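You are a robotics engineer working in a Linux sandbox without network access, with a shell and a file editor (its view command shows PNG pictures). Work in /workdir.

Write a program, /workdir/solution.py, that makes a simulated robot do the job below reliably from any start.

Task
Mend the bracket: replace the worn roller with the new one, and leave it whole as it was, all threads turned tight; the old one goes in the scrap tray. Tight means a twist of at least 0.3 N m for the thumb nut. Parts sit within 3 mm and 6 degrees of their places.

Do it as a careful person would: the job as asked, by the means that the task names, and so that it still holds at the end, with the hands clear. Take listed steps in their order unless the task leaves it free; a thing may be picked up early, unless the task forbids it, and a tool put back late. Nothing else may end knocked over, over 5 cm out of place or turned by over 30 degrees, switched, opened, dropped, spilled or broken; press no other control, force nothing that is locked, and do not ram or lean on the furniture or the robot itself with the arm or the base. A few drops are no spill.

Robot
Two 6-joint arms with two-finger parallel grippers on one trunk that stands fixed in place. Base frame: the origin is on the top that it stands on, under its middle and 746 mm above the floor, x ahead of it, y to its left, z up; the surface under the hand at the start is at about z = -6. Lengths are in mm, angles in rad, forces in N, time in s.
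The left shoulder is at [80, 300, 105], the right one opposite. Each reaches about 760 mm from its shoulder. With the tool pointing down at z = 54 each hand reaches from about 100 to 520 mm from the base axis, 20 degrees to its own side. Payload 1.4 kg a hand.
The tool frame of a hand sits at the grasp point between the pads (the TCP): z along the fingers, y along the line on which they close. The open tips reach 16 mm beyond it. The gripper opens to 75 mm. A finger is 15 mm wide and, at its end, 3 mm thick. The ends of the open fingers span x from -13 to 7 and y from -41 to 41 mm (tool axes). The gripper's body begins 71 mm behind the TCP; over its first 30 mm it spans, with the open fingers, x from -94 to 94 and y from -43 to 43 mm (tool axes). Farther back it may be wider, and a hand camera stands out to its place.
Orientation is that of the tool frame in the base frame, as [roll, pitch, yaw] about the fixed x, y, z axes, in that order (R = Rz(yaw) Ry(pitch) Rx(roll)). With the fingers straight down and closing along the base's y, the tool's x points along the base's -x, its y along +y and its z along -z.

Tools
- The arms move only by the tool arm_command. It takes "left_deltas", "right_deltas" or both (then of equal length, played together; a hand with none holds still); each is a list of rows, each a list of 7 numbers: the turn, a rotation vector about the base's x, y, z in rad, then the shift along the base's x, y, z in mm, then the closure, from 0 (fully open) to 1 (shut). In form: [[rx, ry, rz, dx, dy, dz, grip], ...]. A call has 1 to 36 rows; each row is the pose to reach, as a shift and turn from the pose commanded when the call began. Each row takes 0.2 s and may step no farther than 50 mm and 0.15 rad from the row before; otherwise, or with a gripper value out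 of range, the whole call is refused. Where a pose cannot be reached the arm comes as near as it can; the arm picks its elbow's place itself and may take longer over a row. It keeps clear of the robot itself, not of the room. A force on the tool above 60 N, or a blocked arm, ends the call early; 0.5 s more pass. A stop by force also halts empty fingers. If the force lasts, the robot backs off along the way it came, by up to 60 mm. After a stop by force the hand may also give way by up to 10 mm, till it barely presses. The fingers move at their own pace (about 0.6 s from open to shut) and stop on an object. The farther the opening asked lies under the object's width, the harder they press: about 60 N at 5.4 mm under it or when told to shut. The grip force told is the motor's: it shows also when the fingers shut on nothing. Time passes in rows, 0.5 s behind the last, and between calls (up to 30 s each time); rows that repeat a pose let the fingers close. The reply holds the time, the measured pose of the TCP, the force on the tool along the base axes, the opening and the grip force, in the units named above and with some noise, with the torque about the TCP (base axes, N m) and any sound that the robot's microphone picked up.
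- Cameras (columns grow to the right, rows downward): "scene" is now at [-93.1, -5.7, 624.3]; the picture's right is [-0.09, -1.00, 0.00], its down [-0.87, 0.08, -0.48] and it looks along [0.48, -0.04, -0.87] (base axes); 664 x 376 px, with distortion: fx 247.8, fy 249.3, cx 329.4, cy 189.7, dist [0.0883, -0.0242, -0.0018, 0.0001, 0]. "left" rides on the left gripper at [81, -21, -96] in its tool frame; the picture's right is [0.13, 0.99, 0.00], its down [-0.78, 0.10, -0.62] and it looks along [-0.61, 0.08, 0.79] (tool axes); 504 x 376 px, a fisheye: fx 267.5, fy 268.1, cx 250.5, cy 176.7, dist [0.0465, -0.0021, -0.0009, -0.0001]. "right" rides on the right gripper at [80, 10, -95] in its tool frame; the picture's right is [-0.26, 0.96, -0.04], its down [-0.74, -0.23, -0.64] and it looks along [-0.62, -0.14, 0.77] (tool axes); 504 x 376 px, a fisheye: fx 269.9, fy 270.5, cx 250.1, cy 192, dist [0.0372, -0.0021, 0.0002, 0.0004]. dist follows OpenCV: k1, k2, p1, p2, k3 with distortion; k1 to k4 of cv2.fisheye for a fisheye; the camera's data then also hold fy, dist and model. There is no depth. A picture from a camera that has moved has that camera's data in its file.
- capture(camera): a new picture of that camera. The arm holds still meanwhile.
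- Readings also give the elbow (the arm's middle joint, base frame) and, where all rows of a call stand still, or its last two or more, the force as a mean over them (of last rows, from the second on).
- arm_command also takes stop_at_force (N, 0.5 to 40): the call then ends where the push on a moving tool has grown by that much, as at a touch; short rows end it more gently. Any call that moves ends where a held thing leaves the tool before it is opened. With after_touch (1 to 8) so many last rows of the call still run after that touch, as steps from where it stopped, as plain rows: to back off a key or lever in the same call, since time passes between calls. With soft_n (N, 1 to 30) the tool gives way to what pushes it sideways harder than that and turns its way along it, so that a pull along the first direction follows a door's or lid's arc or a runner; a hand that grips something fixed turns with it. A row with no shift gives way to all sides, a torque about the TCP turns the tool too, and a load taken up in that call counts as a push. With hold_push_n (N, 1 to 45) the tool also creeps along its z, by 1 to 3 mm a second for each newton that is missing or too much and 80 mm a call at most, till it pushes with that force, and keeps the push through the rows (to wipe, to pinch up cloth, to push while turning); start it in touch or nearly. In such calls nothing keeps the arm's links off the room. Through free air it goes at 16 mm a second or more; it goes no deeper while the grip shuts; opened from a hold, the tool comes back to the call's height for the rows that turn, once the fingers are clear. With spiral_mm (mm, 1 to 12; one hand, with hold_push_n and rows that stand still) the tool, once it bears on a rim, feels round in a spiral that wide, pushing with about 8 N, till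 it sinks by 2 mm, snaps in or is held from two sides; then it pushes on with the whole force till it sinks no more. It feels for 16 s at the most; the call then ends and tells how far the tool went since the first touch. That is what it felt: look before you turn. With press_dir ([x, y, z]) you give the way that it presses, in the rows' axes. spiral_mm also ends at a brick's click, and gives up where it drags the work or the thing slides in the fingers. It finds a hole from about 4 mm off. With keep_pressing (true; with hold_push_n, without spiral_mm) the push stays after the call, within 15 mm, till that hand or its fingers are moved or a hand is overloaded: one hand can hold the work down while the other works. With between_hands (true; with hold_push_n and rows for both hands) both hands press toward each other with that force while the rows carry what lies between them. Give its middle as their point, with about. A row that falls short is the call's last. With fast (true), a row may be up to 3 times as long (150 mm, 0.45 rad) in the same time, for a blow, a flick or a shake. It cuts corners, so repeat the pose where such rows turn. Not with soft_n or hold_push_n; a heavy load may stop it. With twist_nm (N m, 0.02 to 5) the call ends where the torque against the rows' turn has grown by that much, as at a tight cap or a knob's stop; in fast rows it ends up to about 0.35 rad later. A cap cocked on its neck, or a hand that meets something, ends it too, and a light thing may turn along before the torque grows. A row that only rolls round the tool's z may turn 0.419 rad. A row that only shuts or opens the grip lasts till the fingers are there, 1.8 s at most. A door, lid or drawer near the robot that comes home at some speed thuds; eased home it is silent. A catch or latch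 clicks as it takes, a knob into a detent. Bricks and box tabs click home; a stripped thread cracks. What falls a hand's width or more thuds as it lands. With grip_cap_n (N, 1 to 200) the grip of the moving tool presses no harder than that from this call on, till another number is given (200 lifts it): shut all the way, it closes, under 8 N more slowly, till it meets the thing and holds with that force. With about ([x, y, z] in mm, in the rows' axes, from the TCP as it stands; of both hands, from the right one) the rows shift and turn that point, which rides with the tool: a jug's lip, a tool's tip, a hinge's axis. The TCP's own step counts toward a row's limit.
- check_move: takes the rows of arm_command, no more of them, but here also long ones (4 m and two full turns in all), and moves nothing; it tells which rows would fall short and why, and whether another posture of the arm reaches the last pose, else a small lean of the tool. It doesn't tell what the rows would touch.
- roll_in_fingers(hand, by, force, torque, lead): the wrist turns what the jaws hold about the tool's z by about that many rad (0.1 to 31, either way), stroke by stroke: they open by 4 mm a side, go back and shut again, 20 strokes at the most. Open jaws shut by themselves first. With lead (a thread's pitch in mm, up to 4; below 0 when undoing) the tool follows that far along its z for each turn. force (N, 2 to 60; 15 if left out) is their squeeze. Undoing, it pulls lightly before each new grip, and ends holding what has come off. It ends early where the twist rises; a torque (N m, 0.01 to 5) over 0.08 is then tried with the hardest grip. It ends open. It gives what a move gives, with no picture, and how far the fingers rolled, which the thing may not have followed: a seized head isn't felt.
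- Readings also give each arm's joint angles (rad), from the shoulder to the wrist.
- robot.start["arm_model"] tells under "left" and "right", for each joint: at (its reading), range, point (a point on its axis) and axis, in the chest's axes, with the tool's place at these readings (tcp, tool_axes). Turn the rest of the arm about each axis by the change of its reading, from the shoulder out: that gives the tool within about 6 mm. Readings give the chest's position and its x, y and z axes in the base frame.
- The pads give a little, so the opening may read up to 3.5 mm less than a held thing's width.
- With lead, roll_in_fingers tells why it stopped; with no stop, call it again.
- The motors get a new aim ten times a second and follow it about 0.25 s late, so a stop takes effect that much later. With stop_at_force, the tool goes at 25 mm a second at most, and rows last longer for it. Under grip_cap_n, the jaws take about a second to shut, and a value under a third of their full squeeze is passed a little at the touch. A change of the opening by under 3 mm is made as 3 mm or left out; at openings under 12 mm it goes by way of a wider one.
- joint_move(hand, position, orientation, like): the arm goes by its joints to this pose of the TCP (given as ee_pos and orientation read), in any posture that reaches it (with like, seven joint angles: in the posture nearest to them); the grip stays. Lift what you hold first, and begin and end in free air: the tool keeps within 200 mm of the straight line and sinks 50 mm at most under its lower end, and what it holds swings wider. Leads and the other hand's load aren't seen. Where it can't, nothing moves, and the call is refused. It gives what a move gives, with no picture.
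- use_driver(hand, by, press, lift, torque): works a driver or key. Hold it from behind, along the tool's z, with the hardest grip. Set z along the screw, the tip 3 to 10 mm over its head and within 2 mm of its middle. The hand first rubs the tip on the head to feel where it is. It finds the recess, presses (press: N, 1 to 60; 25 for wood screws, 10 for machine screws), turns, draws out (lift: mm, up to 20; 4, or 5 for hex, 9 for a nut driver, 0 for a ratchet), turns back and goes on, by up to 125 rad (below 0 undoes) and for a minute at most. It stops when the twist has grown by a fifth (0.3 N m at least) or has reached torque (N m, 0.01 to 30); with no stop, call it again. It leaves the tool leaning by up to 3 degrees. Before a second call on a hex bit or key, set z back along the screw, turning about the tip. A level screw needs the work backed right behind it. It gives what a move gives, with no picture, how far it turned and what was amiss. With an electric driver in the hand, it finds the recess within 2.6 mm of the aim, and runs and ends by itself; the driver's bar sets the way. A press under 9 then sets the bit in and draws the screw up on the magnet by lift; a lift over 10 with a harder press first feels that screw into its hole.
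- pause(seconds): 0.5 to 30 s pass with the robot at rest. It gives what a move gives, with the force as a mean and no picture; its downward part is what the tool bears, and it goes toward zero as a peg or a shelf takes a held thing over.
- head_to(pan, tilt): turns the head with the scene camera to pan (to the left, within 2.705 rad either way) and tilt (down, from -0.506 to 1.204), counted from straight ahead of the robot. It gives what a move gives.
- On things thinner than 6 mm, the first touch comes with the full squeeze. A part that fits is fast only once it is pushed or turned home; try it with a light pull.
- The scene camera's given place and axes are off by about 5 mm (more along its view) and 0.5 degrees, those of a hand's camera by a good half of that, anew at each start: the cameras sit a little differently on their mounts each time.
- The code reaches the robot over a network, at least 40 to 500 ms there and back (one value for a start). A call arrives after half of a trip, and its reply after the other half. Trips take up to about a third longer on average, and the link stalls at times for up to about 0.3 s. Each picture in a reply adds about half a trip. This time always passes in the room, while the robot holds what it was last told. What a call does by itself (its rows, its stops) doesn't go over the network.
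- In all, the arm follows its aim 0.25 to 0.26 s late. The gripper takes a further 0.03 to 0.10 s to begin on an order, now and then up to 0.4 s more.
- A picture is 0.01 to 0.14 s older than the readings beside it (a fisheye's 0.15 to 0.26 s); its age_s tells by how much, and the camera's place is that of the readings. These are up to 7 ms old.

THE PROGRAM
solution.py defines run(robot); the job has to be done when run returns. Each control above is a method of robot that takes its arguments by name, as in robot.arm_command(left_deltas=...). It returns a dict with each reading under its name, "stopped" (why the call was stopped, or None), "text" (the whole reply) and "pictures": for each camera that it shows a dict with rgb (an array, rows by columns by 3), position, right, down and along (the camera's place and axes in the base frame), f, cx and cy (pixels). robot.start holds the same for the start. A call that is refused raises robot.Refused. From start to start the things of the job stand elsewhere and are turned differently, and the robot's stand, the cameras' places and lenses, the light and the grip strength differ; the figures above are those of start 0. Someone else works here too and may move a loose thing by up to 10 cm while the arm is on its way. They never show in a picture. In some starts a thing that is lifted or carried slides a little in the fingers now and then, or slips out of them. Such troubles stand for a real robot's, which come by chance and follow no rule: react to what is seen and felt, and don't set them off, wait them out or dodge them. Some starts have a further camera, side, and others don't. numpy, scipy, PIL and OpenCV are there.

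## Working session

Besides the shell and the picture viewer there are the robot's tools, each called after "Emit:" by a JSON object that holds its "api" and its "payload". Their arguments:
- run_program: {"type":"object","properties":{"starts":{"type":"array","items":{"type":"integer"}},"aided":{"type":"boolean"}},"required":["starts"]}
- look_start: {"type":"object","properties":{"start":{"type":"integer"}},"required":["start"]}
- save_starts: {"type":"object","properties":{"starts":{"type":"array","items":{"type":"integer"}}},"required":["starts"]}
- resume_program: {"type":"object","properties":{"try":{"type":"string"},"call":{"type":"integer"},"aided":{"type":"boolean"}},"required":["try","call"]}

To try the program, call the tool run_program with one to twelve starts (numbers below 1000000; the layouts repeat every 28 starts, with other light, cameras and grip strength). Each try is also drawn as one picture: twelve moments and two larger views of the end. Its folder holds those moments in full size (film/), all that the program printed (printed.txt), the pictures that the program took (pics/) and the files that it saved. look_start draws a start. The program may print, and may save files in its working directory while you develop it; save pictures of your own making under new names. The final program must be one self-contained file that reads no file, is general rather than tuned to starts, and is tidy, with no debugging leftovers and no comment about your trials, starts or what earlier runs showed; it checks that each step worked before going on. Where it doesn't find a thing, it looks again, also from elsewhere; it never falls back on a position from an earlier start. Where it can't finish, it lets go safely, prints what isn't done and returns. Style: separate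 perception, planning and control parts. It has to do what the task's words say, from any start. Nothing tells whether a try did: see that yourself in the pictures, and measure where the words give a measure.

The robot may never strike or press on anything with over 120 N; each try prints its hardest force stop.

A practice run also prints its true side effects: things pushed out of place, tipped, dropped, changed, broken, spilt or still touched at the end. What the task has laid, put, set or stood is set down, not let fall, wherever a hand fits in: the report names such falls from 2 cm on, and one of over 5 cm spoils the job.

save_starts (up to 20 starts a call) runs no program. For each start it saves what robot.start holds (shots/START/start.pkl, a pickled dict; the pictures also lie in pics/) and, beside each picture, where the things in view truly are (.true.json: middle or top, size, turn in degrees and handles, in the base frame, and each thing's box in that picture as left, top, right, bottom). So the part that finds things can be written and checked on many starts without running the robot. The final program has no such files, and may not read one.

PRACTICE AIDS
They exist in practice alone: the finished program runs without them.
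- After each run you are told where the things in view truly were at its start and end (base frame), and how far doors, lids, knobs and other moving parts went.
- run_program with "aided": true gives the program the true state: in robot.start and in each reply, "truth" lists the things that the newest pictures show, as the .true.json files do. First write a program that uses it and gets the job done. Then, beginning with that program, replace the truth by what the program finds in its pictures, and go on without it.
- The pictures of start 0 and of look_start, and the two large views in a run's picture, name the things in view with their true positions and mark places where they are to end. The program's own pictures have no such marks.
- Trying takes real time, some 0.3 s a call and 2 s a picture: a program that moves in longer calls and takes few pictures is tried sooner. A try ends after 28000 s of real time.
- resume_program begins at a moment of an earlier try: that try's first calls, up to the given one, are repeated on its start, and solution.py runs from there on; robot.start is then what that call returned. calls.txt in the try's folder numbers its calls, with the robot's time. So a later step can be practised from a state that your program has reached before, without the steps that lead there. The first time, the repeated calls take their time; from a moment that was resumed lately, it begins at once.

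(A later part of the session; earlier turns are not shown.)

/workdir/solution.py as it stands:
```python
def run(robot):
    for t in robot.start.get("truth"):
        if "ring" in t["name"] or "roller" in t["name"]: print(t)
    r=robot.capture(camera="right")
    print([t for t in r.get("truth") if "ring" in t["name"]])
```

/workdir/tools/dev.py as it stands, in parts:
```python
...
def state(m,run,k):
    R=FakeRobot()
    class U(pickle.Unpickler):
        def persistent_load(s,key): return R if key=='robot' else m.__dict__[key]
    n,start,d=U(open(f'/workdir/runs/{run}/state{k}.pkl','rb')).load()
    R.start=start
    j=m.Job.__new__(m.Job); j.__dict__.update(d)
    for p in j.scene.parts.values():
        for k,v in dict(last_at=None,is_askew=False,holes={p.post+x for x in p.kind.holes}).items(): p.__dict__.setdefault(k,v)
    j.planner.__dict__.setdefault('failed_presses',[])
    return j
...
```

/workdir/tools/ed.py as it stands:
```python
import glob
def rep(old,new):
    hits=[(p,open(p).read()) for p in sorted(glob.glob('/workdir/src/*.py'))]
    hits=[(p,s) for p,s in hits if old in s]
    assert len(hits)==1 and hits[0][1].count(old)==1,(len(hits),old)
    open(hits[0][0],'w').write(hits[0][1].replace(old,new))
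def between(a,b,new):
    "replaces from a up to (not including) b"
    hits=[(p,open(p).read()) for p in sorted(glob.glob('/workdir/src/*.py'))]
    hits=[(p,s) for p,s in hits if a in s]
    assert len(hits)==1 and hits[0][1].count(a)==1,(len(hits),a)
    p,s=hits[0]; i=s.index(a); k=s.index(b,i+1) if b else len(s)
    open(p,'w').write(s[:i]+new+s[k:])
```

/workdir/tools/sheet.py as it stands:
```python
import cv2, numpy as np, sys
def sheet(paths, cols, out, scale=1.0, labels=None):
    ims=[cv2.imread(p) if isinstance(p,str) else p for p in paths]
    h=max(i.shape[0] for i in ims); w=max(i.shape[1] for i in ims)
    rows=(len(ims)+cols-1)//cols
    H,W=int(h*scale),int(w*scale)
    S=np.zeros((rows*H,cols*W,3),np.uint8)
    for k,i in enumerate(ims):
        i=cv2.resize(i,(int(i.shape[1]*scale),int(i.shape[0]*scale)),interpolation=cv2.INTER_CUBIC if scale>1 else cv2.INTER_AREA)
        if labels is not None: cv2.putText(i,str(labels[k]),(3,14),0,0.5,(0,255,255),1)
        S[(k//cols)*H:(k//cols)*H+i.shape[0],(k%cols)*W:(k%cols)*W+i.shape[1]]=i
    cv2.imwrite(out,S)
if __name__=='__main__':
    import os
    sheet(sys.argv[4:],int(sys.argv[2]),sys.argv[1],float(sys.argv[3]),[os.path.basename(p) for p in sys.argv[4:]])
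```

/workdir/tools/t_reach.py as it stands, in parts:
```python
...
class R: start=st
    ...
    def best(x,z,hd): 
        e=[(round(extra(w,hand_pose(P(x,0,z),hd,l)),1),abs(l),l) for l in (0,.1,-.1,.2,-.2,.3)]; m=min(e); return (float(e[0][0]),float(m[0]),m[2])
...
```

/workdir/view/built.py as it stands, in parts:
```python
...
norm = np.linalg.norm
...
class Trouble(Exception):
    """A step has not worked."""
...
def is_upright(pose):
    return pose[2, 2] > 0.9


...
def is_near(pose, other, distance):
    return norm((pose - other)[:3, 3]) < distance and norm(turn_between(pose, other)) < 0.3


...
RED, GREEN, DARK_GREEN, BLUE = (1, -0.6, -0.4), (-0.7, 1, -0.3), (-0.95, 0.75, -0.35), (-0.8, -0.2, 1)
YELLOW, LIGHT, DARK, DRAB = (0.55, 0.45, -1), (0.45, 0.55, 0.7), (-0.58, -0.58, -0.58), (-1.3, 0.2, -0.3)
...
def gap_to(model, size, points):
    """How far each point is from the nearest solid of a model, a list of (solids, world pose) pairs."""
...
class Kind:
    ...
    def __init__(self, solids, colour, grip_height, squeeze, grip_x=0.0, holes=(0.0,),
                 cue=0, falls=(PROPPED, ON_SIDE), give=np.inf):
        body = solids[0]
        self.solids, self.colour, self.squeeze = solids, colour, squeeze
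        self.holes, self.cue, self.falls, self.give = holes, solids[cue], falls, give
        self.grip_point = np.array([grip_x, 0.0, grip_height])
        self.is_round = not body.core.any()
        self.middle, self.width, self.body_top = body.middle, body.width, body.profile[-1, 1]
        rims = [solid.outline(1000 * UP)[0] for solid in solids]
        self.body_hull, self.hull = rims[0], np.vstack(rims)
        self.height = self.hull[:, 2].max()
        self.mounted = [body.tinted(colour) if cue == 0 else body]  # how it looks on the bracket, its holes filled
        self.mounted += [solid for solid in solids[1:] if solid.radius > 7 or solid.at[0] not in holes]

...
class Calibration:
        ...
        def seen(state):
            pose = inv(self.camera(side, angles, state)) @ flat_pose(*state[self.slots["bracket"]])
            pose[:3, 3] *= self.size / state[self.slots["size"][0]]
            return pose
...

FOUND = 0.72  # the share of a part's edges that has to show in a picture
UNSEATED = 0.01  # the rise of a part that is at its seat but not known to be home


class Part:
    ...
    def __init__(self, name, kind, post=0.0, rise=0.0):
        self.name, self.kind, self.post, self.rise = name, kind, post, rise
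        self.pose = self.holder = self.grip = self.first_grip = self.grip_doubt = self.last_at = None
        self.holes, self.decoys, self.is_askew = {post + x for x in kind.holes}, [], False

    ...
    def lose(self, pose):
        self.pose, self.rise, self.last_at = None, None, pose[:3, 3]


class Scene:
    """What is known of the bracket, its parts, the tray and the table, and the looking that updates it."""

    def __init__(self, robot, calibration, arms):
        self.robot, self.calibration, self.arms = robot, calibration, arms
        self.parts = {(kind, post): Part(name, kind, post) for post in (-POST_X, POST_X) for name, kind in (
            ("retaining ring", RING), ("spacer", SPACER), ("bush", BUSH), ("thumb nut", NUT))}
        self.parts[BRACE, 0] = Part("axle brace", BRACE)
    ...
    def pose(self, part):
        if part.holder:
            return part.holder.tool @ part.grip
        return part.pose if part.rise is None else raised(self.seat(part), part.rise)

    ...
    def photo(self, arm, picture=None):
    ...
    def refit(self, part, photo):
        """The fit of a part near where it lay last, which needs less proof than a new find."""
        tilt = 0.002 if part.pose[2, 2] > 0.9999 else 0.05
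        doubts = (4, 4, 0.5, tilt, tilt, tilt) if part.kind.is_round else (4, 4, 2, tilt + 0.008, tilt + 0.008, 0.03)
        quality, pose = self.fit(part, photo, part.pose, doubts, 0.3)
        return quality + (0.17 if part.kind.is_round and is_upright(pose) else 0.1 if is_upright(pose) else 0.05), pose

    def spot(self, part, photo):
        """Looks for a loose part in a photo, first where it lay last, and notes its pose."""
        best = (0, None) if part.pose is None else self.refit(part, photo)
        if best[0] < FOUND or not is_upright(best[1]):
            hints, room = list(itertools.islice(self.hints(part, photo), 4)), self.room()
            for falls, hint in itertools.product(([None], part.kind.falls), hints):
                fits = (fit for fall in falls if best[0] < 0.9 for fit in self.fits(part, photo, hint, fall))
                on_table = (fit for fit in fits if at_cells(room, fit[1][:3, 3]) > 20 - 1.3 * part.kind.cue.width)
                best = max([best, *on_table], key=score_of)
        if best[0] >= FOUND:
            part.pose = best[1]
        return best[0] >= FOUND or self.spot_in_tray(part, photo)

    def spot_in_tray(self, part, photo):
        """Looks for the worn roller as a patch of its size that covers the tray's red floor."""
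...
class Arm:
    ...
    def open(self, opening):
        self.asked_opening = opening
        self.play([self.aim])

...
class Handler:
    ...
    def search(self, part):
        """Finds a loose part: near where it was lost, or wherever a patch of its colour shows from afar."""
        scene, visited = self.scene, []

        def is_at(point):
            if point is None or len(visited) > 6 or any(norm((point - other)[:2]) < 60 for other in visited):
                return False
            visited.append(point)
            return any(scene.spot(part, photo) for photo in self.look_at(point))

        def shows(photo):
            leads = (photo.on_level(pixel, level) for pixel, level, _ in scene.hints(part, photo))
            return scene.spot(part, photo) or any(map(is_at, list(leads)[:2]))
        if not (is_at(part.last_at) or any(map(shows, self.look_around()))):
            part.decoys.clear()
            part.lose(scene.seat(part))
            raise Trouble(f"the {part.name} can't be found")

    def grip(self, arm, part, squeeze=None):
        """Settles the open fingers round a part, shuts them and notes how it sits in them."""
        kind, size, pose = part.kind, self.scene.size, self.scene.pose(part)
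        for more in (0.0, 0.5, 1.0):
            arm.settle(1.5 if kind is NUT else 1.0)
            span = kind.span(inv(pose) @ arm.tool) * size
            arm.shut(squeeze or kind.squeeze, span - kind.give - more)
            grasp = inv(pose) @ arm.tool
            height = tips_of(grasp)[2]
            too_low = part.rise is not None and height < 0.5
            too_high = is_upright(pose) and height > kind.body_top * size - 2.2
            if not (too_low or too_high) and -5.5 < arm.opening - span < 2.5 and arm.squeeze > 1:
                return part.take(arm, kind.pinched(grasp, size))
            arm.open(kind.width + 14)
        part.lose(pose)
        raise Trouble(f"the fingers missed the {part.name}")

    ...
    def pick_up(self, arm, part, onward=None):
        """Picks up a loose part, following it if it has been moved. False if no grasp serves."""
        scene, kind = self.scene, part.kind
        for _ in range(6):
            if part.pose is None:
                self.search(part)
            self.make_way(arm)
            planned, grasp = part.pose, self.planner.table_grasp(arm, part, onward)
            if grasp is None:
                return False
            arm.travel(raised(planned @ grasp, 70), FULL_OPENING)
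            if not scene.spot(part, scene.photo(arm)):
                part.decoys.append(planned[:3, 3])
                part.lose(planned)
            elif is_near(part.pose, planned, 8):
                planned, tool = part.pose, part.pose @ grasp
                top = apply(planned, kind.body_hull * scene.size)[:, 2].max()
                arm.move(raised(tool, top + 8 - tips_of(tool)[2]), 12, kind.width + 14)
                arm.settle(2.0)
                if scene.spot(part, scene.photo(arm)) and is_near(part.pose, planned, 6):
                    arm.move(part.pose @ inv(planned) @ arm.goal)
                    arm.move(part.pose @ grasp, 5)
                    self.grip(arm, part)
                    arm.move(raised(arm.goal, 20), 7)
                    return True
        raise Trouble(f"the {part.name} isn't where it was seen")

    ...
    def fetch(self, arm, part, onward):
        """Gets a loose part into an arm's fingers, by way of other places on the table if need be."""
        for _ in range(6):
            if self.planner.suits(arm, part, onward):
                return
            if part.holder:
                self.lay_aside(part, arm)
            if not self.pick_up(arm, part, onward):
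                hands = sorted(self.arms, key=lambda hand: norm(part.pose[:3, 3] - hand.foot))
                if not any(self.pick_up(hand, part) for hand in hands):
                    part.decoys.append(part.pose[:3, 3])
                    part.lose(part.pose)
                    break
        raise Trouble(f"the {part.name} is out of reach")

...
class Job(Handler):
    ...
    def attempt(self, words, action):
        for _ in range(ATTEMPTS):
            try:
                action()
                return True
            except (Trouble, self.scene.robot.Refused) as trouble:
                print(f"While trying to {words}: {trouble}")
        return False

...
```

View /workdir/view/a.png

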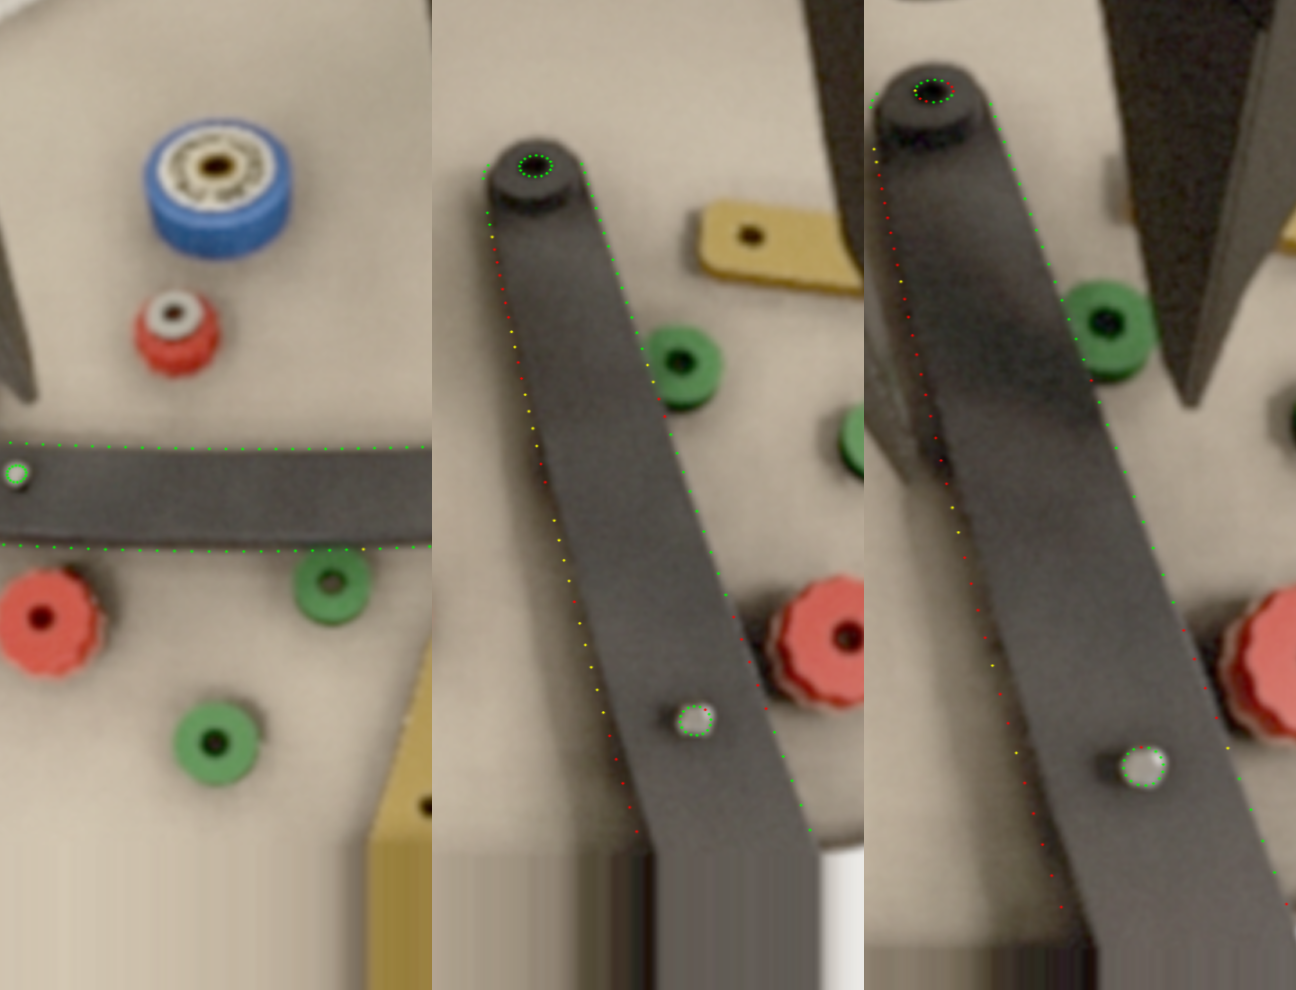

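```bash
cd /workdir; python - <<'E'
import sys; sys.path.insert(0,'tools')
from ed import *
rep("self.holes, self.decoys, self.is_askew =","self.holes, self.misses, self.is_askew =")
rep('''        self.pose, self.rise, self.last_at = None, None, pose[:3, 3]
''','''        self.pose, self.rise, self.last_at = None, None, pose[:3, 3]

    def miss(self, pose):
        """Notes that it couldn't be picked up where it was seen."""
        self.misses.append(pose[:3, 3])
        self.lose(pose)

    def misses_at(self, point):
        return sum(norm(point - miss) < 25 for miss in self.misses)
''')
rep('''            if likeness > 0.2 and gap_to(supports, self.size, ray[first]) > 1 and \\
                    all(norm(ray[first] - decoy) > 25 for decoy in part.decoys):
''','''            if likeness > 0.2 and gap_to(supports, self.size, ray[first]) > 1 and part.misses_at(ray[first]) < 2:
''')
rep('''        return quality + (0.17 if part.kind.is_round and is_upright(pose) else 0.1 if is_upright(pose) else 0.05), pose''',
'''        credit = (0.17 if part.kind.is_round else 0.1) if is_upright(pose) else 0.05
        return quality + credit + 0.15 * (part.misses_at(pose[:3, 3]) > 0), pose''')
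rep('''        """The fit of a part near where it lay last, which needs less proof than a new find."""''',
'''        """The fit of a part near where it lay last. It needs less proof than a new find, the less if found anew."""''')
rep('''        if best[0] >= FOUND:
            part.pose = best[1]
        return best[0] >= FOUND or self.spot_in_tray(part, photo)
''','''        if best[0] >= FOUND or (part.kind.is_vivid and best[0] >= FOUND_TIPPED and not is_upright(best[1])):
            part.pose = best[1]
            return True
        return self.spot_in_tray(part, photo)
''')
rep('''FOUND = 0.72  # the share of a part's edges that has to show in a picture
''','''FOUND = 0.72  # the share of a part's edges that has to show in a picture
FOUND_TIPPED = 0.57  # the same for a part of a vivid colour that has tipped over into its own shadow
''')
rep("        self.is_round = not body.core.any()\n","        self.is_round, self.is_vivid = not body.core.any(), colour in (RED, GREEN, BLUE, YELLOW)\n")
rep("            part.decoys.clear()\n","            part.misses.clear()\n")
rep('''                part.decoys.append(planned[:3, 3])
                part.lose(planned)
''','''                part.miss(planned)
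''')
rep('''                    part.decoys.append(part.pose[:3, 3])
                    part.lose(part.pose)
''','''                    part.miss(part.pose)
''')
rep('''        part.lose(pose)
        raise Trouble(f"the fingers missed''','''        part.miss(pose)
        raise Trouble(f"the fingers missed''')
rep('''                if scene.spot(part, scene.photo(arm)) and is_near(part.pose, planned, 6):
''','''                if not scene.spot(part, scene.photo(arm)):
                    part.miss(planned)
                elif is_near(part.pose, planned, 6):
''')
s=open('tools/dev.py').read().replace("dict(last_at=None,","dict(last_at=None,misses=[],"); open('tools/dev.py','w').write(s)
E
echo "Part.misses=[]" >> tools/rec.py; grep -n decoy src/*.py; python tools/unused.py
for r in runs/0{16,18,20,21,22,23}_*; do grep -n "slipped out" $r/trace.txt | while IFS=: read l rest; do if ! sed -n "$((l-3)),${l}p" $r/trace.txt | grep -q DROP; then echo "$(basename $r) $(echo $rest | sed 's/While trying to //; s/:.*//') $(sed -n "$((l-1))p" $r/trace.txt | sed -E 's/.*tips (\[[^]]*\]).*/\1/; s/ +/ /g')"; fi; done; done
```

```text
unused ['_', '__init__', 'run']
2294 lines; long: []
016_start37 fit the axle brace [ 41.6 -35.5 135. ]
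016_start51 take off the idler arm [-69.1 1.5 94.8]
018_start107 take off the bush [-143.8 -202.3 9.8]
018_start78 fit the idler arm [ 107.5 -261.8 20.4]
020_start33 take off the idler arm [-70.2 0.3 96.9]
020_start34 fit the axle brace [ 285.6 -304.8 95.4]
020_start35 take off the axle brace [380.2 -59.3 14.6]
020_start35 put the worn roller in the scrap tray [-176. -276.8 100.8]
020_start35 fit the bush [100.1 -18. 137.9]
021_start36 fit the bush [ 197.7 -113.4 6.7]
022_start163 take off the retaining ring [422.8 -21.7 181.8]
022_start44 fit the retaining ring [129.2 126.4 141.7]
022_start45 fit the axle brace [ 252.9 -291.5 22.4]
022_start52 put the worn roller in the scrap tray [-94.3 -0.5 68.3]
022_start52 fit the new roller [ 374.1 -225.9 123.5]
022_start54 take off the spacer [ 14.7 -104.8 21.4]
023_start59 take off the axle brace [ 98.6 -162.4 136.2]
```

```bash
cd /workdir && ls && wc -l src/*.py && cat tools/build.sh && cat tools/drop.py && python tools/unused.py
```

```text
__pycache__
pics
runs
shots
solution.py
src
start0
tools
view
   109 src/a_geometry.py
   103 src/b_shapes.py
    87 src/c_parts.py
   279 src/d_photo.py
   155 src/e_calib.py
    90 src/f_overhead.py
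   345 src/g_scene.py
   297 src/h_plan.py
   245 src/m_arm.py
   583 src/n_job.py
  2293 total
#!/bin/bash
# build.sh [run step [stop]] [extra files via EXTRA]
cd /workdir
{ cat src/*.py; echo; if [ -n "$1" -a "$1" != "-" ]; then echo "RESUME=('$1',$2)"; else echo RESUME=None; fi; echo "STOP=${3:-None}"; cat $EXTRA tools/rec.py; } > solution.py
python -m py_compile solution.py && { [ -n "$1" -a "$1" != "-" ] && grep "== step $2 " runs/$1/trace.txt; true; }

# ---- development only: lets carried parts fall on purpose, to practise finding them again
_travel=Arm.travel; _drops={}
def _dropping(self,tool,opening=None):
    if 'rng' not in _drops:
        _drops['rng']=r=np.random.default_rng(int(_R[0].start['pictures']['scene']['rgb'].sum())+DROP_SEED); _drops['todo']=list(r.choice(DROP_STEPS,DROP_COUNT,replace=DROP_COUNT>len(DROP_STEPS)))
    k=_K[0]-1
    if self.load and k in _drops['todo']:
        _drops['todo'].remove(k); up,over=self.overhead(self.goal),self.overhead(tool)
        way=self.line(self.goal,up,20); arc=self.arc(up,over); way+=arc[:int(len(arc)*_drops['rng'].uniform(0.1,1))]
        self.follow(way[:-2] or way); self.goal=way[-1]
        steps=self._steps([self.reach(t) for t in way[-2:]],1); rows=self._rows(steps)
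        for row in rows[self.side+'_deltas']: row[6]=float(1-(self.load.kind.width+8)/75)
        self.robot.arm_command(**rows); self.aim=steps[-1]; print('DROP',k,self.load.name,(apply(inv(self.calibration.bracket),tips_of(self.goal))).round())
        return self.open(self.load.kind.width+8)
    return _travel(self,tool,opening)
Arm.travel=_dropping
unused ['_', '__init__', 'run']
2294 lines; long: []
```

```bash
cd /workdir && cat src/n_job.py
```

```text
# ======================================================================================
# Control: handling the parts
# ======================================================================================

HOLDING_FORCE, FIRM_SQUEEZE = 16.0, 58.0  # N
NUT_TORQUE = 0.48  # N m, with a margin for the error of the reading


class Handler:
    """Finds, picks up, lays down, takes off and fits single parts."""

    def __init__(self, robot):
        calibration = Calibration(robot.start)
        self.arms = [Arm(robot, side, calibration) for side in ("right", "left")]
        self.worker, self.helper = self.arms
        self.worker.other, self.helper.other = self.helper, self.worker
        self.scene = Scene(robot, calibration, self.arms)
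        self.planner = Planner(self.scene)
        self.holding = False

    def go_to_rest(self, arm):
        if norm(arm.goal - arm.rest) > 1:
            arm.travel(arm.rest, None if arm.load else FULL_OPENING)

    def make_way(self, arm):
        """Takes the other arm back to its rest, unless it holds the plate."""
        if not self.holding:
            self.go_to_rest(arm.other)

    def look_from(self, arm, tool):
        self.make_way(arm)
        arm.travel(tool, None if arm.load else FULL_OPENING)
        return self.scene.chart_table(self.scene.photo(arm))

    def look_around(self):
        """Photos from the fixed cameras, then from each hand in turn, near and far."""
        yield from map(self.scene.chart_table, self.scene.fixed_photos())
        for radius, arm in itertools.product((DRAWN_IN, 315), (self.worker, self.helper)):
            for tool in self.planner.table_views(arm, radius):
                yield self.look_from(arm, tool)
            yield from map(self.scene.chart_table, self.scene.fixed_photos())

    def look_at(self, point):
        """Photos of a place from close by."""
        arm = min(self.arms, key=lambda arm: norm(point - arm.foot) - 150 * (arm is self.worker))
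        self.make_way(arm)
        for tool in self.planner.views_of(arm, point):
            yield self.look_from(arm, tool)

    def look_at_bracket(self, arm):
        photo = self.scene.look_at_bracket(arm)
        if not photo:
            any(map(self.scene.follow_bracket, self.scene.fixed_photos()))
            raise Trouble("the bracket isn't where it was")
        return photo

    def hover(self, arm, aim, opening=None):
        """Goes to a pose that aim() gives by the bracket's place, till a look confirms that place."""
        for _ in range(4):
            arm.travel(aim(), opening)
            photo = self.look_at_bracket(arm)
            if norm(tips_of(aim()) - tips_of(arm.tool)) < 10:
                break
        return photo

    def look_at_post(self, part):
        """Notes how high a part stands on its post, if it is there."""
        arm, scene = self.worker, self.scene
        self.make_way(arm)
        grasp, part.rise = self.planner.post_grasp(arm, part), part.rise or UNSEATED
        photo = self.hover(arm, lambda: arm.overhead(scene.seat(part) @ grasp), FULL_OPENING)
        rise = scene.height_over_seat(part, photo)
        part.rise = None if rise is None else rise * (rise > 2.7)

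    def search(self, part):
        """Finds a loose part: near where it was lost, or wherever a patch of its colour shows from afar."""
        scene, visited = self.scene, []

        def is_at(point):
            if point is None or len(visited) > 6 or any(norm((point - other)[:2]) < 60 for other in visited):
                return False
            visited.append(point)
            return any(scene.spot(part, photo) for photo in self.look_at(point))

        def shows(photo):
            leads = (photo.on_level(pixel, level) for pixel, level, _ in scene.hints(part, photo))
            return scene.spot(part, photo) or any(map(is_at, list(leads)[:2]))
        if not (is_at(part.last_at) or any(map(shows, self.look_around()))):
            part.misses.clear()
            part.lose(scene.seat(part))
            raise Trouble(f"the {part.name} can't be found")

    def grip(self, arm, part, squeeze=None):
        """Settles the open fingers round a part, shuts them and notes how it sits in them."""
        kind, size, pose = part.kind, self.scene.size, self.scene.pose(part)
        for more in (0.0, 0.5, 1.0):
            arm.settle(1.5 if kind is NUT else 1.0)
            span = kind.span(inv(pose) @ arm.tool) * size
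            arm.shut(squeeze or kind.squeeze, span - kind.give - more)
            grasp = inv(pose) @ arm.tool
            height = tips_of(grasp)[2]
            too_low = part.rise is not None and height < 0.5
            too_high = is_upright(pose) and height > kind.body_top * size - 2.2
            if not (too_low or too_high) and -5.5 < arm.opening - span < 2.5 and arm.squeeze > 1:
                return part.take(arm, kind.pinched(grasp, size))
            arm.open(kind.width + 14)
        part.miss(pose)
        raise Trouble(f"the fingers missed the {part.name}")

    def release(self, part, pose=None, rise=None):
        part.pose, part.rise, part.last_at = pose, rise, self.scene.pose(part)[:3, 3]
        part.holder.let_go()

    def pick_up(self, arm, part, onward=None):
        """Picks up a loose part, following it if it has been moved. False if no grasp serves."""
        scene, kind = self.scene, part.kind
        for _ in range(6):
            if part.pose is None:
                self.search(part)
            self.make_way(arm)
            planned, grasp = part.pose, self.planner.table_grasp(arm, part, onward)
            if grasp is None:
                return False
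            arm.travel(raised(planned @ grasp, 70), FULL_OPENING)
            if not scene.spot(part, scene.photo(arm)):
                part.miss(planned)
            elif is_near(part.pose, planned, 8):
                planned, tool = part.pose, part.pose @ grasp
                top = apply(planned, kind.body_hull * scene.size)[:, 2].max()
                arm.move(raised(tool, top + 8 - tips_of(tool)[2]), 12, kind.width + 14)
                arm.settle(2.0)
                if not scene.spot(part, scene.photo(arm)):
                    part.miss(planned)
                elif is_near(part.pose, planned, 6):
                    arm.move(part.pose @ inv(planned) @ arm.goal)
                    arm.move(part.pose @ grasp, 5)
                    self.grip(arm, part)
                    arm.move(raised(arm.goal, 20), 7)
                    return True
        raise Trouble(f"the {part.name} isn't where it was seen")

    def set_down(self, part, pose):
        """Lowers a held part till it bears on what is under the pose, lets it go and sees that it stays."""
        arm, scene, kind = part.holder, self.scene, part.kind
        arm.move(raised(pose, 18) @ inv(part.grip), 18)
        scene.gauge(part, scene.photo(arm))
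        arm.move(raised(pose, 7) @ inv(part.grip), 6)
        arm.settle(2.0)
        for depth in (4, 7, 10):
            arm.move(raised(pose, -depth) @ inv(part.grip), 3)
            if scene.pose(part)[2, 3] > pose[2, 3] - depth + 1.5:
                break
        rest = scene.pose(part)
        level = apply(rest, kind.hull * scene.size)[:, 2].min()
        arm.move(raised(arm.goal, 2))
        self.release(part, kind.resting(levelled(rest), scene.size, level) if is_upright(rest) else rest)
        arm.move(raised(arm.goal, 45), 12)
        if not scene.spot(part, scene.photo(arm)):
            part.lose(rest)
            raise Trouble(f"the {part.name} didn't stay where it was put")

    def lay_aside(self, part, taker=None):
        """Sets a held part down on a free place of the table."""
        arm, scene = part.holder, self.scene
        self.make_way(arm)
        for _ in range(5):
            pose = self.planner.parking(arm, part, taker or arm, None if taker else self.helper)
            arm.travel(arm.overhead(pose @ inv(part.grip)))
            if scene.is_free(part.kind, pose, scene.photo(arm)):
                return self.set_down(part, pose)
        raise Trouble(f"there is no free place for the {part.name}")

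    def fetch(self, arm, part, onward):
        """Gets a loose part into an arm's fingers, by way of other places on the table if need be."""
        for _ in range(6):
            if self.planner.suits(arm, part, onward):
                return
            if part.holder:
                self.lay_aside(part, arm)
            if not self.pick_up(arm, part, onward):
                hands = sorted(self.arms, key=lambda hand: norm(part.pose[:3, 3] - hand.foot))
                if not any(self.pick_up(hand, part) for hand in hands):
                    part.miss(part.pose)
                    break
        raise Trouble(f"the {part.name} is out of reach")

    def reach_down_to(self, part, grasp):
        """Puts the worker's open fingers round a part that is on its post."""
        arm, scene = self.worker, self.scene
        self.hover(arm, lambda: scene.on_bracket(part.post, HOVER) @ grasp, part.kind.width + 14)
        arm.move(scene.on_bracket(part.post, HOVER) @ grasp)
        arm.settle(2.5)
        arm.move(scene.pose(part) @ grasp, 8)

    def height_of(self, part):
        """The height of a held part's underside at its higher hole, in the bracket's nominal size."""
        holes = [(x * self.scene.size, 0, 0) for x in part.kind.holes]
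        return apply(self.scene.pose(part), holes)[:, 2].max() / self.scene.size

    def wiggle(self, part, sideways, down=0.0):
        """Pushes a held part round in circles, and swings a long one, so that it finds its way past an edge."""
        arm, twist = part.holder, sideways * np.ptp(part.kind.holes) / 2500
        centre = arm.aim + arm.lead_for(-UP * down)
        arm.play([centre + arm.lead_for(along(angle) * sideways, UP * twist * np.sin(angle * 0.75))
                  for angle in np.arange(16) * np.pi / 4] + [centre])

    def draw_off(self, part):
        """Draws a held part straight up off its post, without lifting the bracket along."""
        arm, size = part.holder, self.scene.size
        for _ in range(16):
            height = self.height_of(part)
            if height > POST_TOP + 3:
                return
            lag = (arm.goal @ part.grip)[2, 3] - height * size
            arm.move(raised(arm.goal, 15 - lag), 4)
            if self.height_of(part) < height + 4:
                self.wiggle(part, 1.0)
        self.get_clear(arm)
        raise Trouble(f"the {part.name} sticks on its post")

    def take_off(self, part):
        self.make_way(self.worker)
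        self.reach_down_to(part, self.planner.post_grasp(self.worker, part))
        self.grip(self.worker, part)
        self.draw_off(part)

    def line_up(self, part):
        """Brings a held part just over its post."""
        arm, scene = part.holder, self.scene
        self.make_way(arm)
        over = scene.on_bracket(part.post, HOVER)
        spin = inv(over) @ self.planner.setting(arm, part.kind, inv(part.grip), over, 1.0)[0]

        def aim(height=HOVER):
            return scene.on_bracket(part.post, height) @ spin @ inv(part.grip)
        photo = self.hover(arm, lambda: aim(HOVER + 8))
        if not scene.gauge(part, photo):
            part.is_askew = True
            raise Trouble(f"the {part.name} sits askew in the fingers")
        gone = scene.missing_under(part, photo)
        if gone:
            gone.lose(scene.seat(gone))
            raise Trouble(f"the {gone.name} has left its post")
        arm.move(aim(), 4)
        scene.gauge(part, self.look_at_bracket(arm))
        arm.move(aim(POST_TOP + 3), 2)
        arm.settle(0.9, np.ptp(part.kind.holes) / 2)

    def push_to(self, part, height, below):
        """Lowers a part on its post to a height and pushes on lightly. Tells whether it gets below the other one."""
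        arm, scene = part.holder, self.scene
        goal = raised(arm.goal, height * scene.size - (arm.goal @ part.grip)[2, 3])
        if self.height_of(part) > height + 10:
            arm.move(raised(goal, 5), 5)
        arm.move(goal, 2)
        arm.play([arm.aim + arm.lead_for(-UP * force) for force in (0.7, 1.4, 2.0)])
        for sideways in (1.0, 1.5, 2.0, 2.5, 3.0):
            if self.height_of(part) < below:
                break
            self.wiggle(part, sideways, 0.2)
            if norm(apply(scene.pose(part) - scene.seat(part), part.kind.grip_point)[:2]) > 4.5:
                return False
        return self.height_of(part) < below

    def slide_down(self, part, floor):
        """Slides a held part down its post to about the floor, working it past the edges on the way."""
        edges = [edge for edge in (POST_TOP, PIN_TOP if part.kind is IDLER else SHANK_TOP)
                 if floor < edge < self.height_of(part) + 2]
        if not (all(self.push_to(part, edge - 1.5, edge - 2.7) for edge in edges)
                and (self.push_to(part, floor - 1, floor + 2.5) or self.height_of(part) < floor + 6)):
            part.is_askew = True
            self.draw_off(part)
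            raise Trouble(f"the {part.name} caught on its post")
        part.holder.move(raised(part.holder.goal, -1.5))

    def touch_plate(self, part):
        """Sets the helper's fingertips on the plate. Returns a way to work on the part that stays free."""
        helper, scene = self.helper, self.scene
        back = inv(scene.calibration.bracket)

        def now(tool, height=0.0):
            return raised(scene.calibration.bracket @ back @ tool, height)
        self.make_way(helper)
        way, self.worker.rest, tools, press = self.planner.hold(self.worker, helper, part)
        self.planner.failed_presses.append(press)
        self.make_way(helper)
        self.hover(helper, lambda: now(pose_of(-100 * press[:3, 2] * [1, 1, 0]) @ press, CARRY), FULL_OPENING)
        helper.move(now(press, CARRY), 20, PRESS_OPENING)
        helper.move(now(press, 25), 15)
        self.look_at_bracket(helper)
        helper.move(now(press, 8), 6)
        helper.settle(2.0)
        if not self.worker.may_go(*map(now, tools)):
            raise Trouble("the hands would be in each other's way")
        helper.move(now(press, -3), 3)
        self.planner.failed_presses.pop()
        return way

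    def bear_down(self):
        helper = self.helper
        helper.play([helper.aim + helper.lead_for(-UP * force) for force in np.linspace(0, HOLDING_FORCE, 9)])

    @contextlib.contextmanager
    def plate_held(self, part):
        """Has the helper press the plate down while the worker is at a part, and gives the way to work on it."""
        way, helper = self.touch_plate(part), self.helper
        self.bear_down()
        self.holding = True
        try:
            yield way
        finally:
            self.holding = False
            self.get_clear(self.worker)
            self.go_to_rest(self.worker)
            self.ease_off(helper)
            self.go_to_rest(helper)

    def get_clear(self, arm):
        """Lets go of a held part that is still on its post."""
        part = arm.load
        if part and self.height_of(part) < POST_TOP - 2 and self.scene.over_plate(tips_of(arm.tool)):
            self.release(part, rise=max(UNSEATED, self.height_of(part) - SEATS[NUT]) if part.kind is NUT else UNSEATED)

    def ease_off(self, arm):
        """Takes a push or a pull away by degrees."""
        arm.play(np.linspace(arm.aim, arm.reach(arm.goal), 7)[1:])

    def pull_off_ring(self, ring):
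        """Pulls the ring off its tight seat while the helper holds the plate down."""
        arm = self.worker
        with self.plate_held(ring) as grasp:
            self.reach_down_to(ring, grasp)
            self.grip(arm, ring)
            unloaded, height = arm.aim, self.height_of(ring)
            for force in np.arange(3, 32, 2):
                arm.play([unloaded + arm.lead_for(UP * (force - less)) for less in (1, 0)])
                if self.height_of(ring) > height + 5:
                    break
            arm.goal = raised(arm.goal, (self.height_of(ring) - height) * self.scene.size)
            self.draw_off(ring)

    def press_on_ring(self, ring):
        """Pushes the ring home with the fingertips on its top, astride the post. Tells whether it snaps on."""
        arm = self.worker
        top = self.scene.on_bracket(ring.post, SEATS[RING] + RING.height)[:3, 3]
        touch = pose_of(top - tips_of(arm.goal)) @ arm.goal
        arm.move(raised(touch, 9))
        arm.open(17.0)
        arm.settle(1.0)
        arm.move(raised(touch, -2), 4)
        unloaded = arm.aim
        for force in np.arange(3, 53, 3):
            if "snap" in arm.sounds:
                break
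            arm.play([unloaded + arm.lead_for(-UP * (force - less)) for less in (1.5, 0)])
        self.ease_off(arm)
        arm.move(raised(touch, 9))
        arm.open(RING.width + 12)
        return "snap" in arm.sounds

    def turn_nut(self, nut, angle, step=0.13, lift=0.0, **options):
        """Turns the worker's hand about a nut's post, following the thread if it holds the nut."""
        arm, axis = self.worker, self.scene.seat(nut)[:3, 3]
        climb = THREAD_PITCH * self.scene.size / (2 * np.pi) if arm.load else 0.0
        turns = np.linspace(0, angle, int(abs(angle) / step) + 2)[1:]
        tools = [raised(turned(arm.goal, UP * turn, axis), climb * turn) for turn in turns]
        return arm.follow(tools + [raised(tools[-1], lift)], **options)

    def regrip_nut(self, nut, rise, heading, lean, squeeze):
        """Lets a nut go, turns the hand back to a heading and grips it anew."""
        arm, scene = self.worker, self.scene
        self.release(nut, rise=rise)
        facing = bearing(scene.seat(nut)[:3, 3] - arm.foot)
        self.turn_nut(nut, wrap(heading - facing) - wrap(heading_of(arm.goal) - facing), 0.28, fast=True)
        self.look_at_bracket(arm)
        arm.move(scene.pose(nut) @ self.planner.grasp_of(NUT, heading - yaw_of(scene.pose(nut)), lean))
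        self.grip(arm, nut, squeeze)

    def unscrew(self, nut):
        """Undoes a nut stroke by stroke till it follows a light pull."""
        arm, scene, rise = self.worker, self.scene, nut.rise
        with self.plate_held(nut) as (lean, sweep):
            start = bearing(scene.seat(nut)[:3, 3] - arm.foot) - sweep
            self.reach_down_to(nut, self.planner.grasp_of(NUT, start - yaw_of(scene.seat(nut)), lean))
            self.grip(arm, nut, FIRM_SQUEEZE)
            for stroke in range(int(25 / sweep)):
                height = self.height_of(nut)
                self.turn_nut(nut, 2 * sweep, 0.13 if stroke else 0.06, lift=7.5)
                if self.height_of(nut) > height + 3.3:
                    return self.draw_off(nut)
                arm.move(raised(arm.goal, -7.5))
                rise = min(rise + THREAD_PITCH * scene.size * sweep / np.pi, THREAD_LENGTH)
                self.regrip_nut(nut, rise, start, lean, NUT.squeeze)
            raise Trouble("a thumb nut doesn't come off")

    def screw_on(self, nut, lean, sweep):
        """Runs a held nut down its thread, slowly near the end, and tightens it."""
        arm, scene = self.worker, self.scene
        facing = bearing(scene.seat(nut)[:3, 3] - arm.foot)
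        climb = THREAD_PITCH * scene.size / (2 * np.pi)
        rise, drag = min(self.height_of(nut) - SEATS[NUT], THREAD_LENGTH) * scene.size, [0.05]
        for _ in range(int(25 / sweep)):
            angle = -sweep - wrap(heading_of(arm.goal) - facing)
            rise = max(rise + climb * angle, UNSEATED)
            if self.turn_nut(nut, angle, 0.13 if rise > 1.2 else 0.07, twist_nm=0.2):
                self.bear_down()
                self.regrip_nut(nut, rise, facing + 0.6, lean, FIRM_SQUEEZE)
                if self.tighten(nut, np.median(drag)):
                    return self.release(nut, rise=UNSEATED)
            drag.append(arm.twist)
            self.regrip_nut(nut, rise, facing + sweep, lean, NUT.squeeze if rise > UNSEATED else FIRM_SQUEEZE)
        raise Trouble("a thumb nut doesn't get tight")

    def tighten(self, nut, drag):
        """Twists a held nut till it resists with the wanted torque beyond the wrist's own drag."""
        arm, felt = self.worker, [0.0, 0.0]
        for _ in range(40):
            self.turn_nut(nut, -0.03)
            felt.append(arm.twist - drag)
            if np.mean(felt[-3:]) > NUT_TORQUE:
                return True
        return False


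# ======================================================================================
# Control: the job
# ======================================================================================

ATTEMPTS = 8


class Job(Handler):
    """The steps of the repair. Each can be begun again from whatever state a mishap has left."""

    def get_bearings(self):
        scene = self.scene
        start_photos = list(scene.fixed_photos(scene.robot.start["pictures"]))
        if not any(map(scene.find_bracket, itertools.chain(start_photos, self.look_around()))):
            raise Trouble("the bracket can't be found")
        self.worker, self.helper = self.planner.worker_and_helper()
        self.make_way(self.worker)
        photos = []
        for tool in self.planner.bracket_views(self.worker):
            self.worker.travel(tool, FULL_OPENING)
            photos += filter(None, [scene.look_at_bracket(self.worker, (0.01, 15, 50))])
        if len(photos) < 3:
            raise Trouble("the hand camera doesn't show the bracket")
        self.post = scene.name_rollers(photos)
        photos = list(map(scene.chart_table, photos + start_photos))
        photos += itertools.islice(self.look_around(), 3 + 2 * len(scene.fixed_cameras))
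        scene.tray = next((tray for tray in map(find_tray, photos[::-1]) if tray is not None), None)
        roller = scene.parts[ROLLER, self.post]
        if not any(scene.spot(roller, photo) for photo in photos[::-1]):
            self.search(roller)
        for arm in self.arms:
            arm.swing_radius = self.planner.swing_radius(arm)

    def track_down(self, part):
        """Frees the hands of other things and finds a part that has got lost; it may be on its post."""
        for arm in self.arms:
            if arm.load not in (None, part):
                self.lay_aside(arm.load)
        if self.scene.pose(part) is None and self.scene.over_plate(part.last_at):
            self.look_at_post(part)
        if self.scene.pose(part) is None:
            self.search(part)

    def remove(self, part):
        self.track_down(part)
        if part.rise is not None:
            {NUT: self.unscrew, RING: self.pull_off_ring}.get(part.kind, self.take_off)(part)
        elif not part.holder:
            self.fetch(self.worker, part, self.scene.on_bracket(part.post, HOVER))
        self.lay_aside(part)

    def put_on_post(self, part):
        """Gets a part, that is held or already on its post, as far down as it slides."""
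        if part.holder:
            self.line_up(part)
        else:
            self.reach_down_to(part, self.planner.post_grasp(self.worker, part))
            self.grip(self.worker, part)
        self.slide_down(part, SEATS[part.kind] + THREAD_LENGTH * (part.kind is NUT))

    def install(self, part):
        self.track_down(part)
        if part.rise is None:
            self.fetch(self.worker, part, self.scene.on_bracket(part.post, HOVER))
            self.worker.sounds = ""
        if part.kind is NUT:
            with self.plate_held(part) as strokes:
                self.put_on_post(part)
                self.screw_on(part, *strokes)
        else:
            self.put_on_post(part)
            self.release(part, rise=UNSEATED)
        if part.kind is RING and not self.press_on_ring(part):
            self.take_off(part)  # its faces look alike, but it only snaps on one way up
            self.lay_aside(part)
            part.pose = part.pose @ pose_of(UP * RING.height * self.scene.size, (np.pi, 0, 0))
            raise Trouble("the retaining ring doesn't snap on this way up")
        self.look_at_post(part)
        if not part.seated:
            raise Trouble(f"the {part.name} isn't on its seat")

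    def build_up(self, parts):
        for part in parts:
            if not part.seated:
                self.install(part)

    def locate_tray(self):
        self.scene.tray = next((tray for tray in map(find_tray, self.look_around()) if tray is not None), None)
        if self.scene.tray is None:
            raise Trouble("the scrap tray can't be found")

    def lay_in_tray(self, part):
        scene = self.scene
        arm = min(self.arms, key=lambda arm: norm(scene.tray[:3, 3] - arm.foot))
        self.fetch(arm, part, raised(scene.tray, TRAY_FLOOR))
        for _ in range(3):
            self.make_way(arm)
            pose = self.planner.setting(arm, part.kind, inv(part.grip), raised(scene.tray, TRAY_FLOOR))[0]
            arm.travel(arm.overhead(pose @ inv(part.grip)))
            if scene.spot_tray(scene.photo(arm)) and norm((scene.tray - pose)[:2, 3]) < 25:
                pose[:2, 3] = scene.tray[:2, 3]
                arm.move(arm.overhead(pose @ inv(part.grip)))
                return self.set_down(part, pose)
            self.go_to_rest(arm)
            self.locate_tray()
        raise Trouble("the scrap tray isn't where it was seen")

    def scrap(self, part):
        if self.scene.tray is None:
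            self.locate_tray()
        self.track_down(part)
        if part.rise is not None:
            self.take_off(part)
        if not self.scene.in_tray(part):
            self.lay_in_tray(part)
        if not self.scene.in_tray(part):
            raise Trouble(f"the {part.name} isn't in the scrap tray")

    def withdraw(self):
        for arm in self.arms:
            self.go_to_rest(arm)

    def steps(self):
        """What is to be done after a first look: pairs of words and an action."""
        parts = self.scene.parts
        stack = [parts[kind, post] for kind in (NUT, BUSH) for post in (-POST_X, POST_X)]
        stack += [parts[IDLER, 0], parts[BRACE, 0], parts[SPACER, self.post], parts[RING, self.post]]
        steps = [(f"take off the {part.name}", functools.partial(self.remove, part)) for part in stack]
        steps += [("scrap the worn roller", functools.partial(self.scrap, parts[WORN_ROLLER, self.post]))]
        stack = [parts[ROLLER, self.post]] + stack[::-1]
        steps += [(f"fit the {part.name}", functools.partial(self.build_up, stack[:number + 1]))
                  for number, part in enumerate(stack)]
        return steps + [("take the hands clear", self.withdraw)]

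    def attempt(self, words, action):
        for _ in range(ATTEMPTS):
            try:
                action()
                return True
            except (Trouble, self.scene.robot.Refused) as trouble:
                print(f"While trying to {words}: {trouble}")
        return False

    def give_up(self, undone):
        print("Not done:", "; ".join(undone))
        for arm in self.arms:
            self.attempt("lay down what is held", lambda: arm.load and self.lay_aside(arm.load))
        self.attempt("take the hands clear", self.withdraw)


def run(robot):
    job = Job(robot)
    if not job.attempt("find the things", job.get_bearings):
        return job.give_up(["the whole repair"])
    steps = job.steps()
    for number, (words, action) in enumerate(steps):
        if not job.attempt(words, action):
            return job.give_up([words for words, _ in steps[number:]])
    print("The roller is replaced and both thumb nuts are tight.")
```

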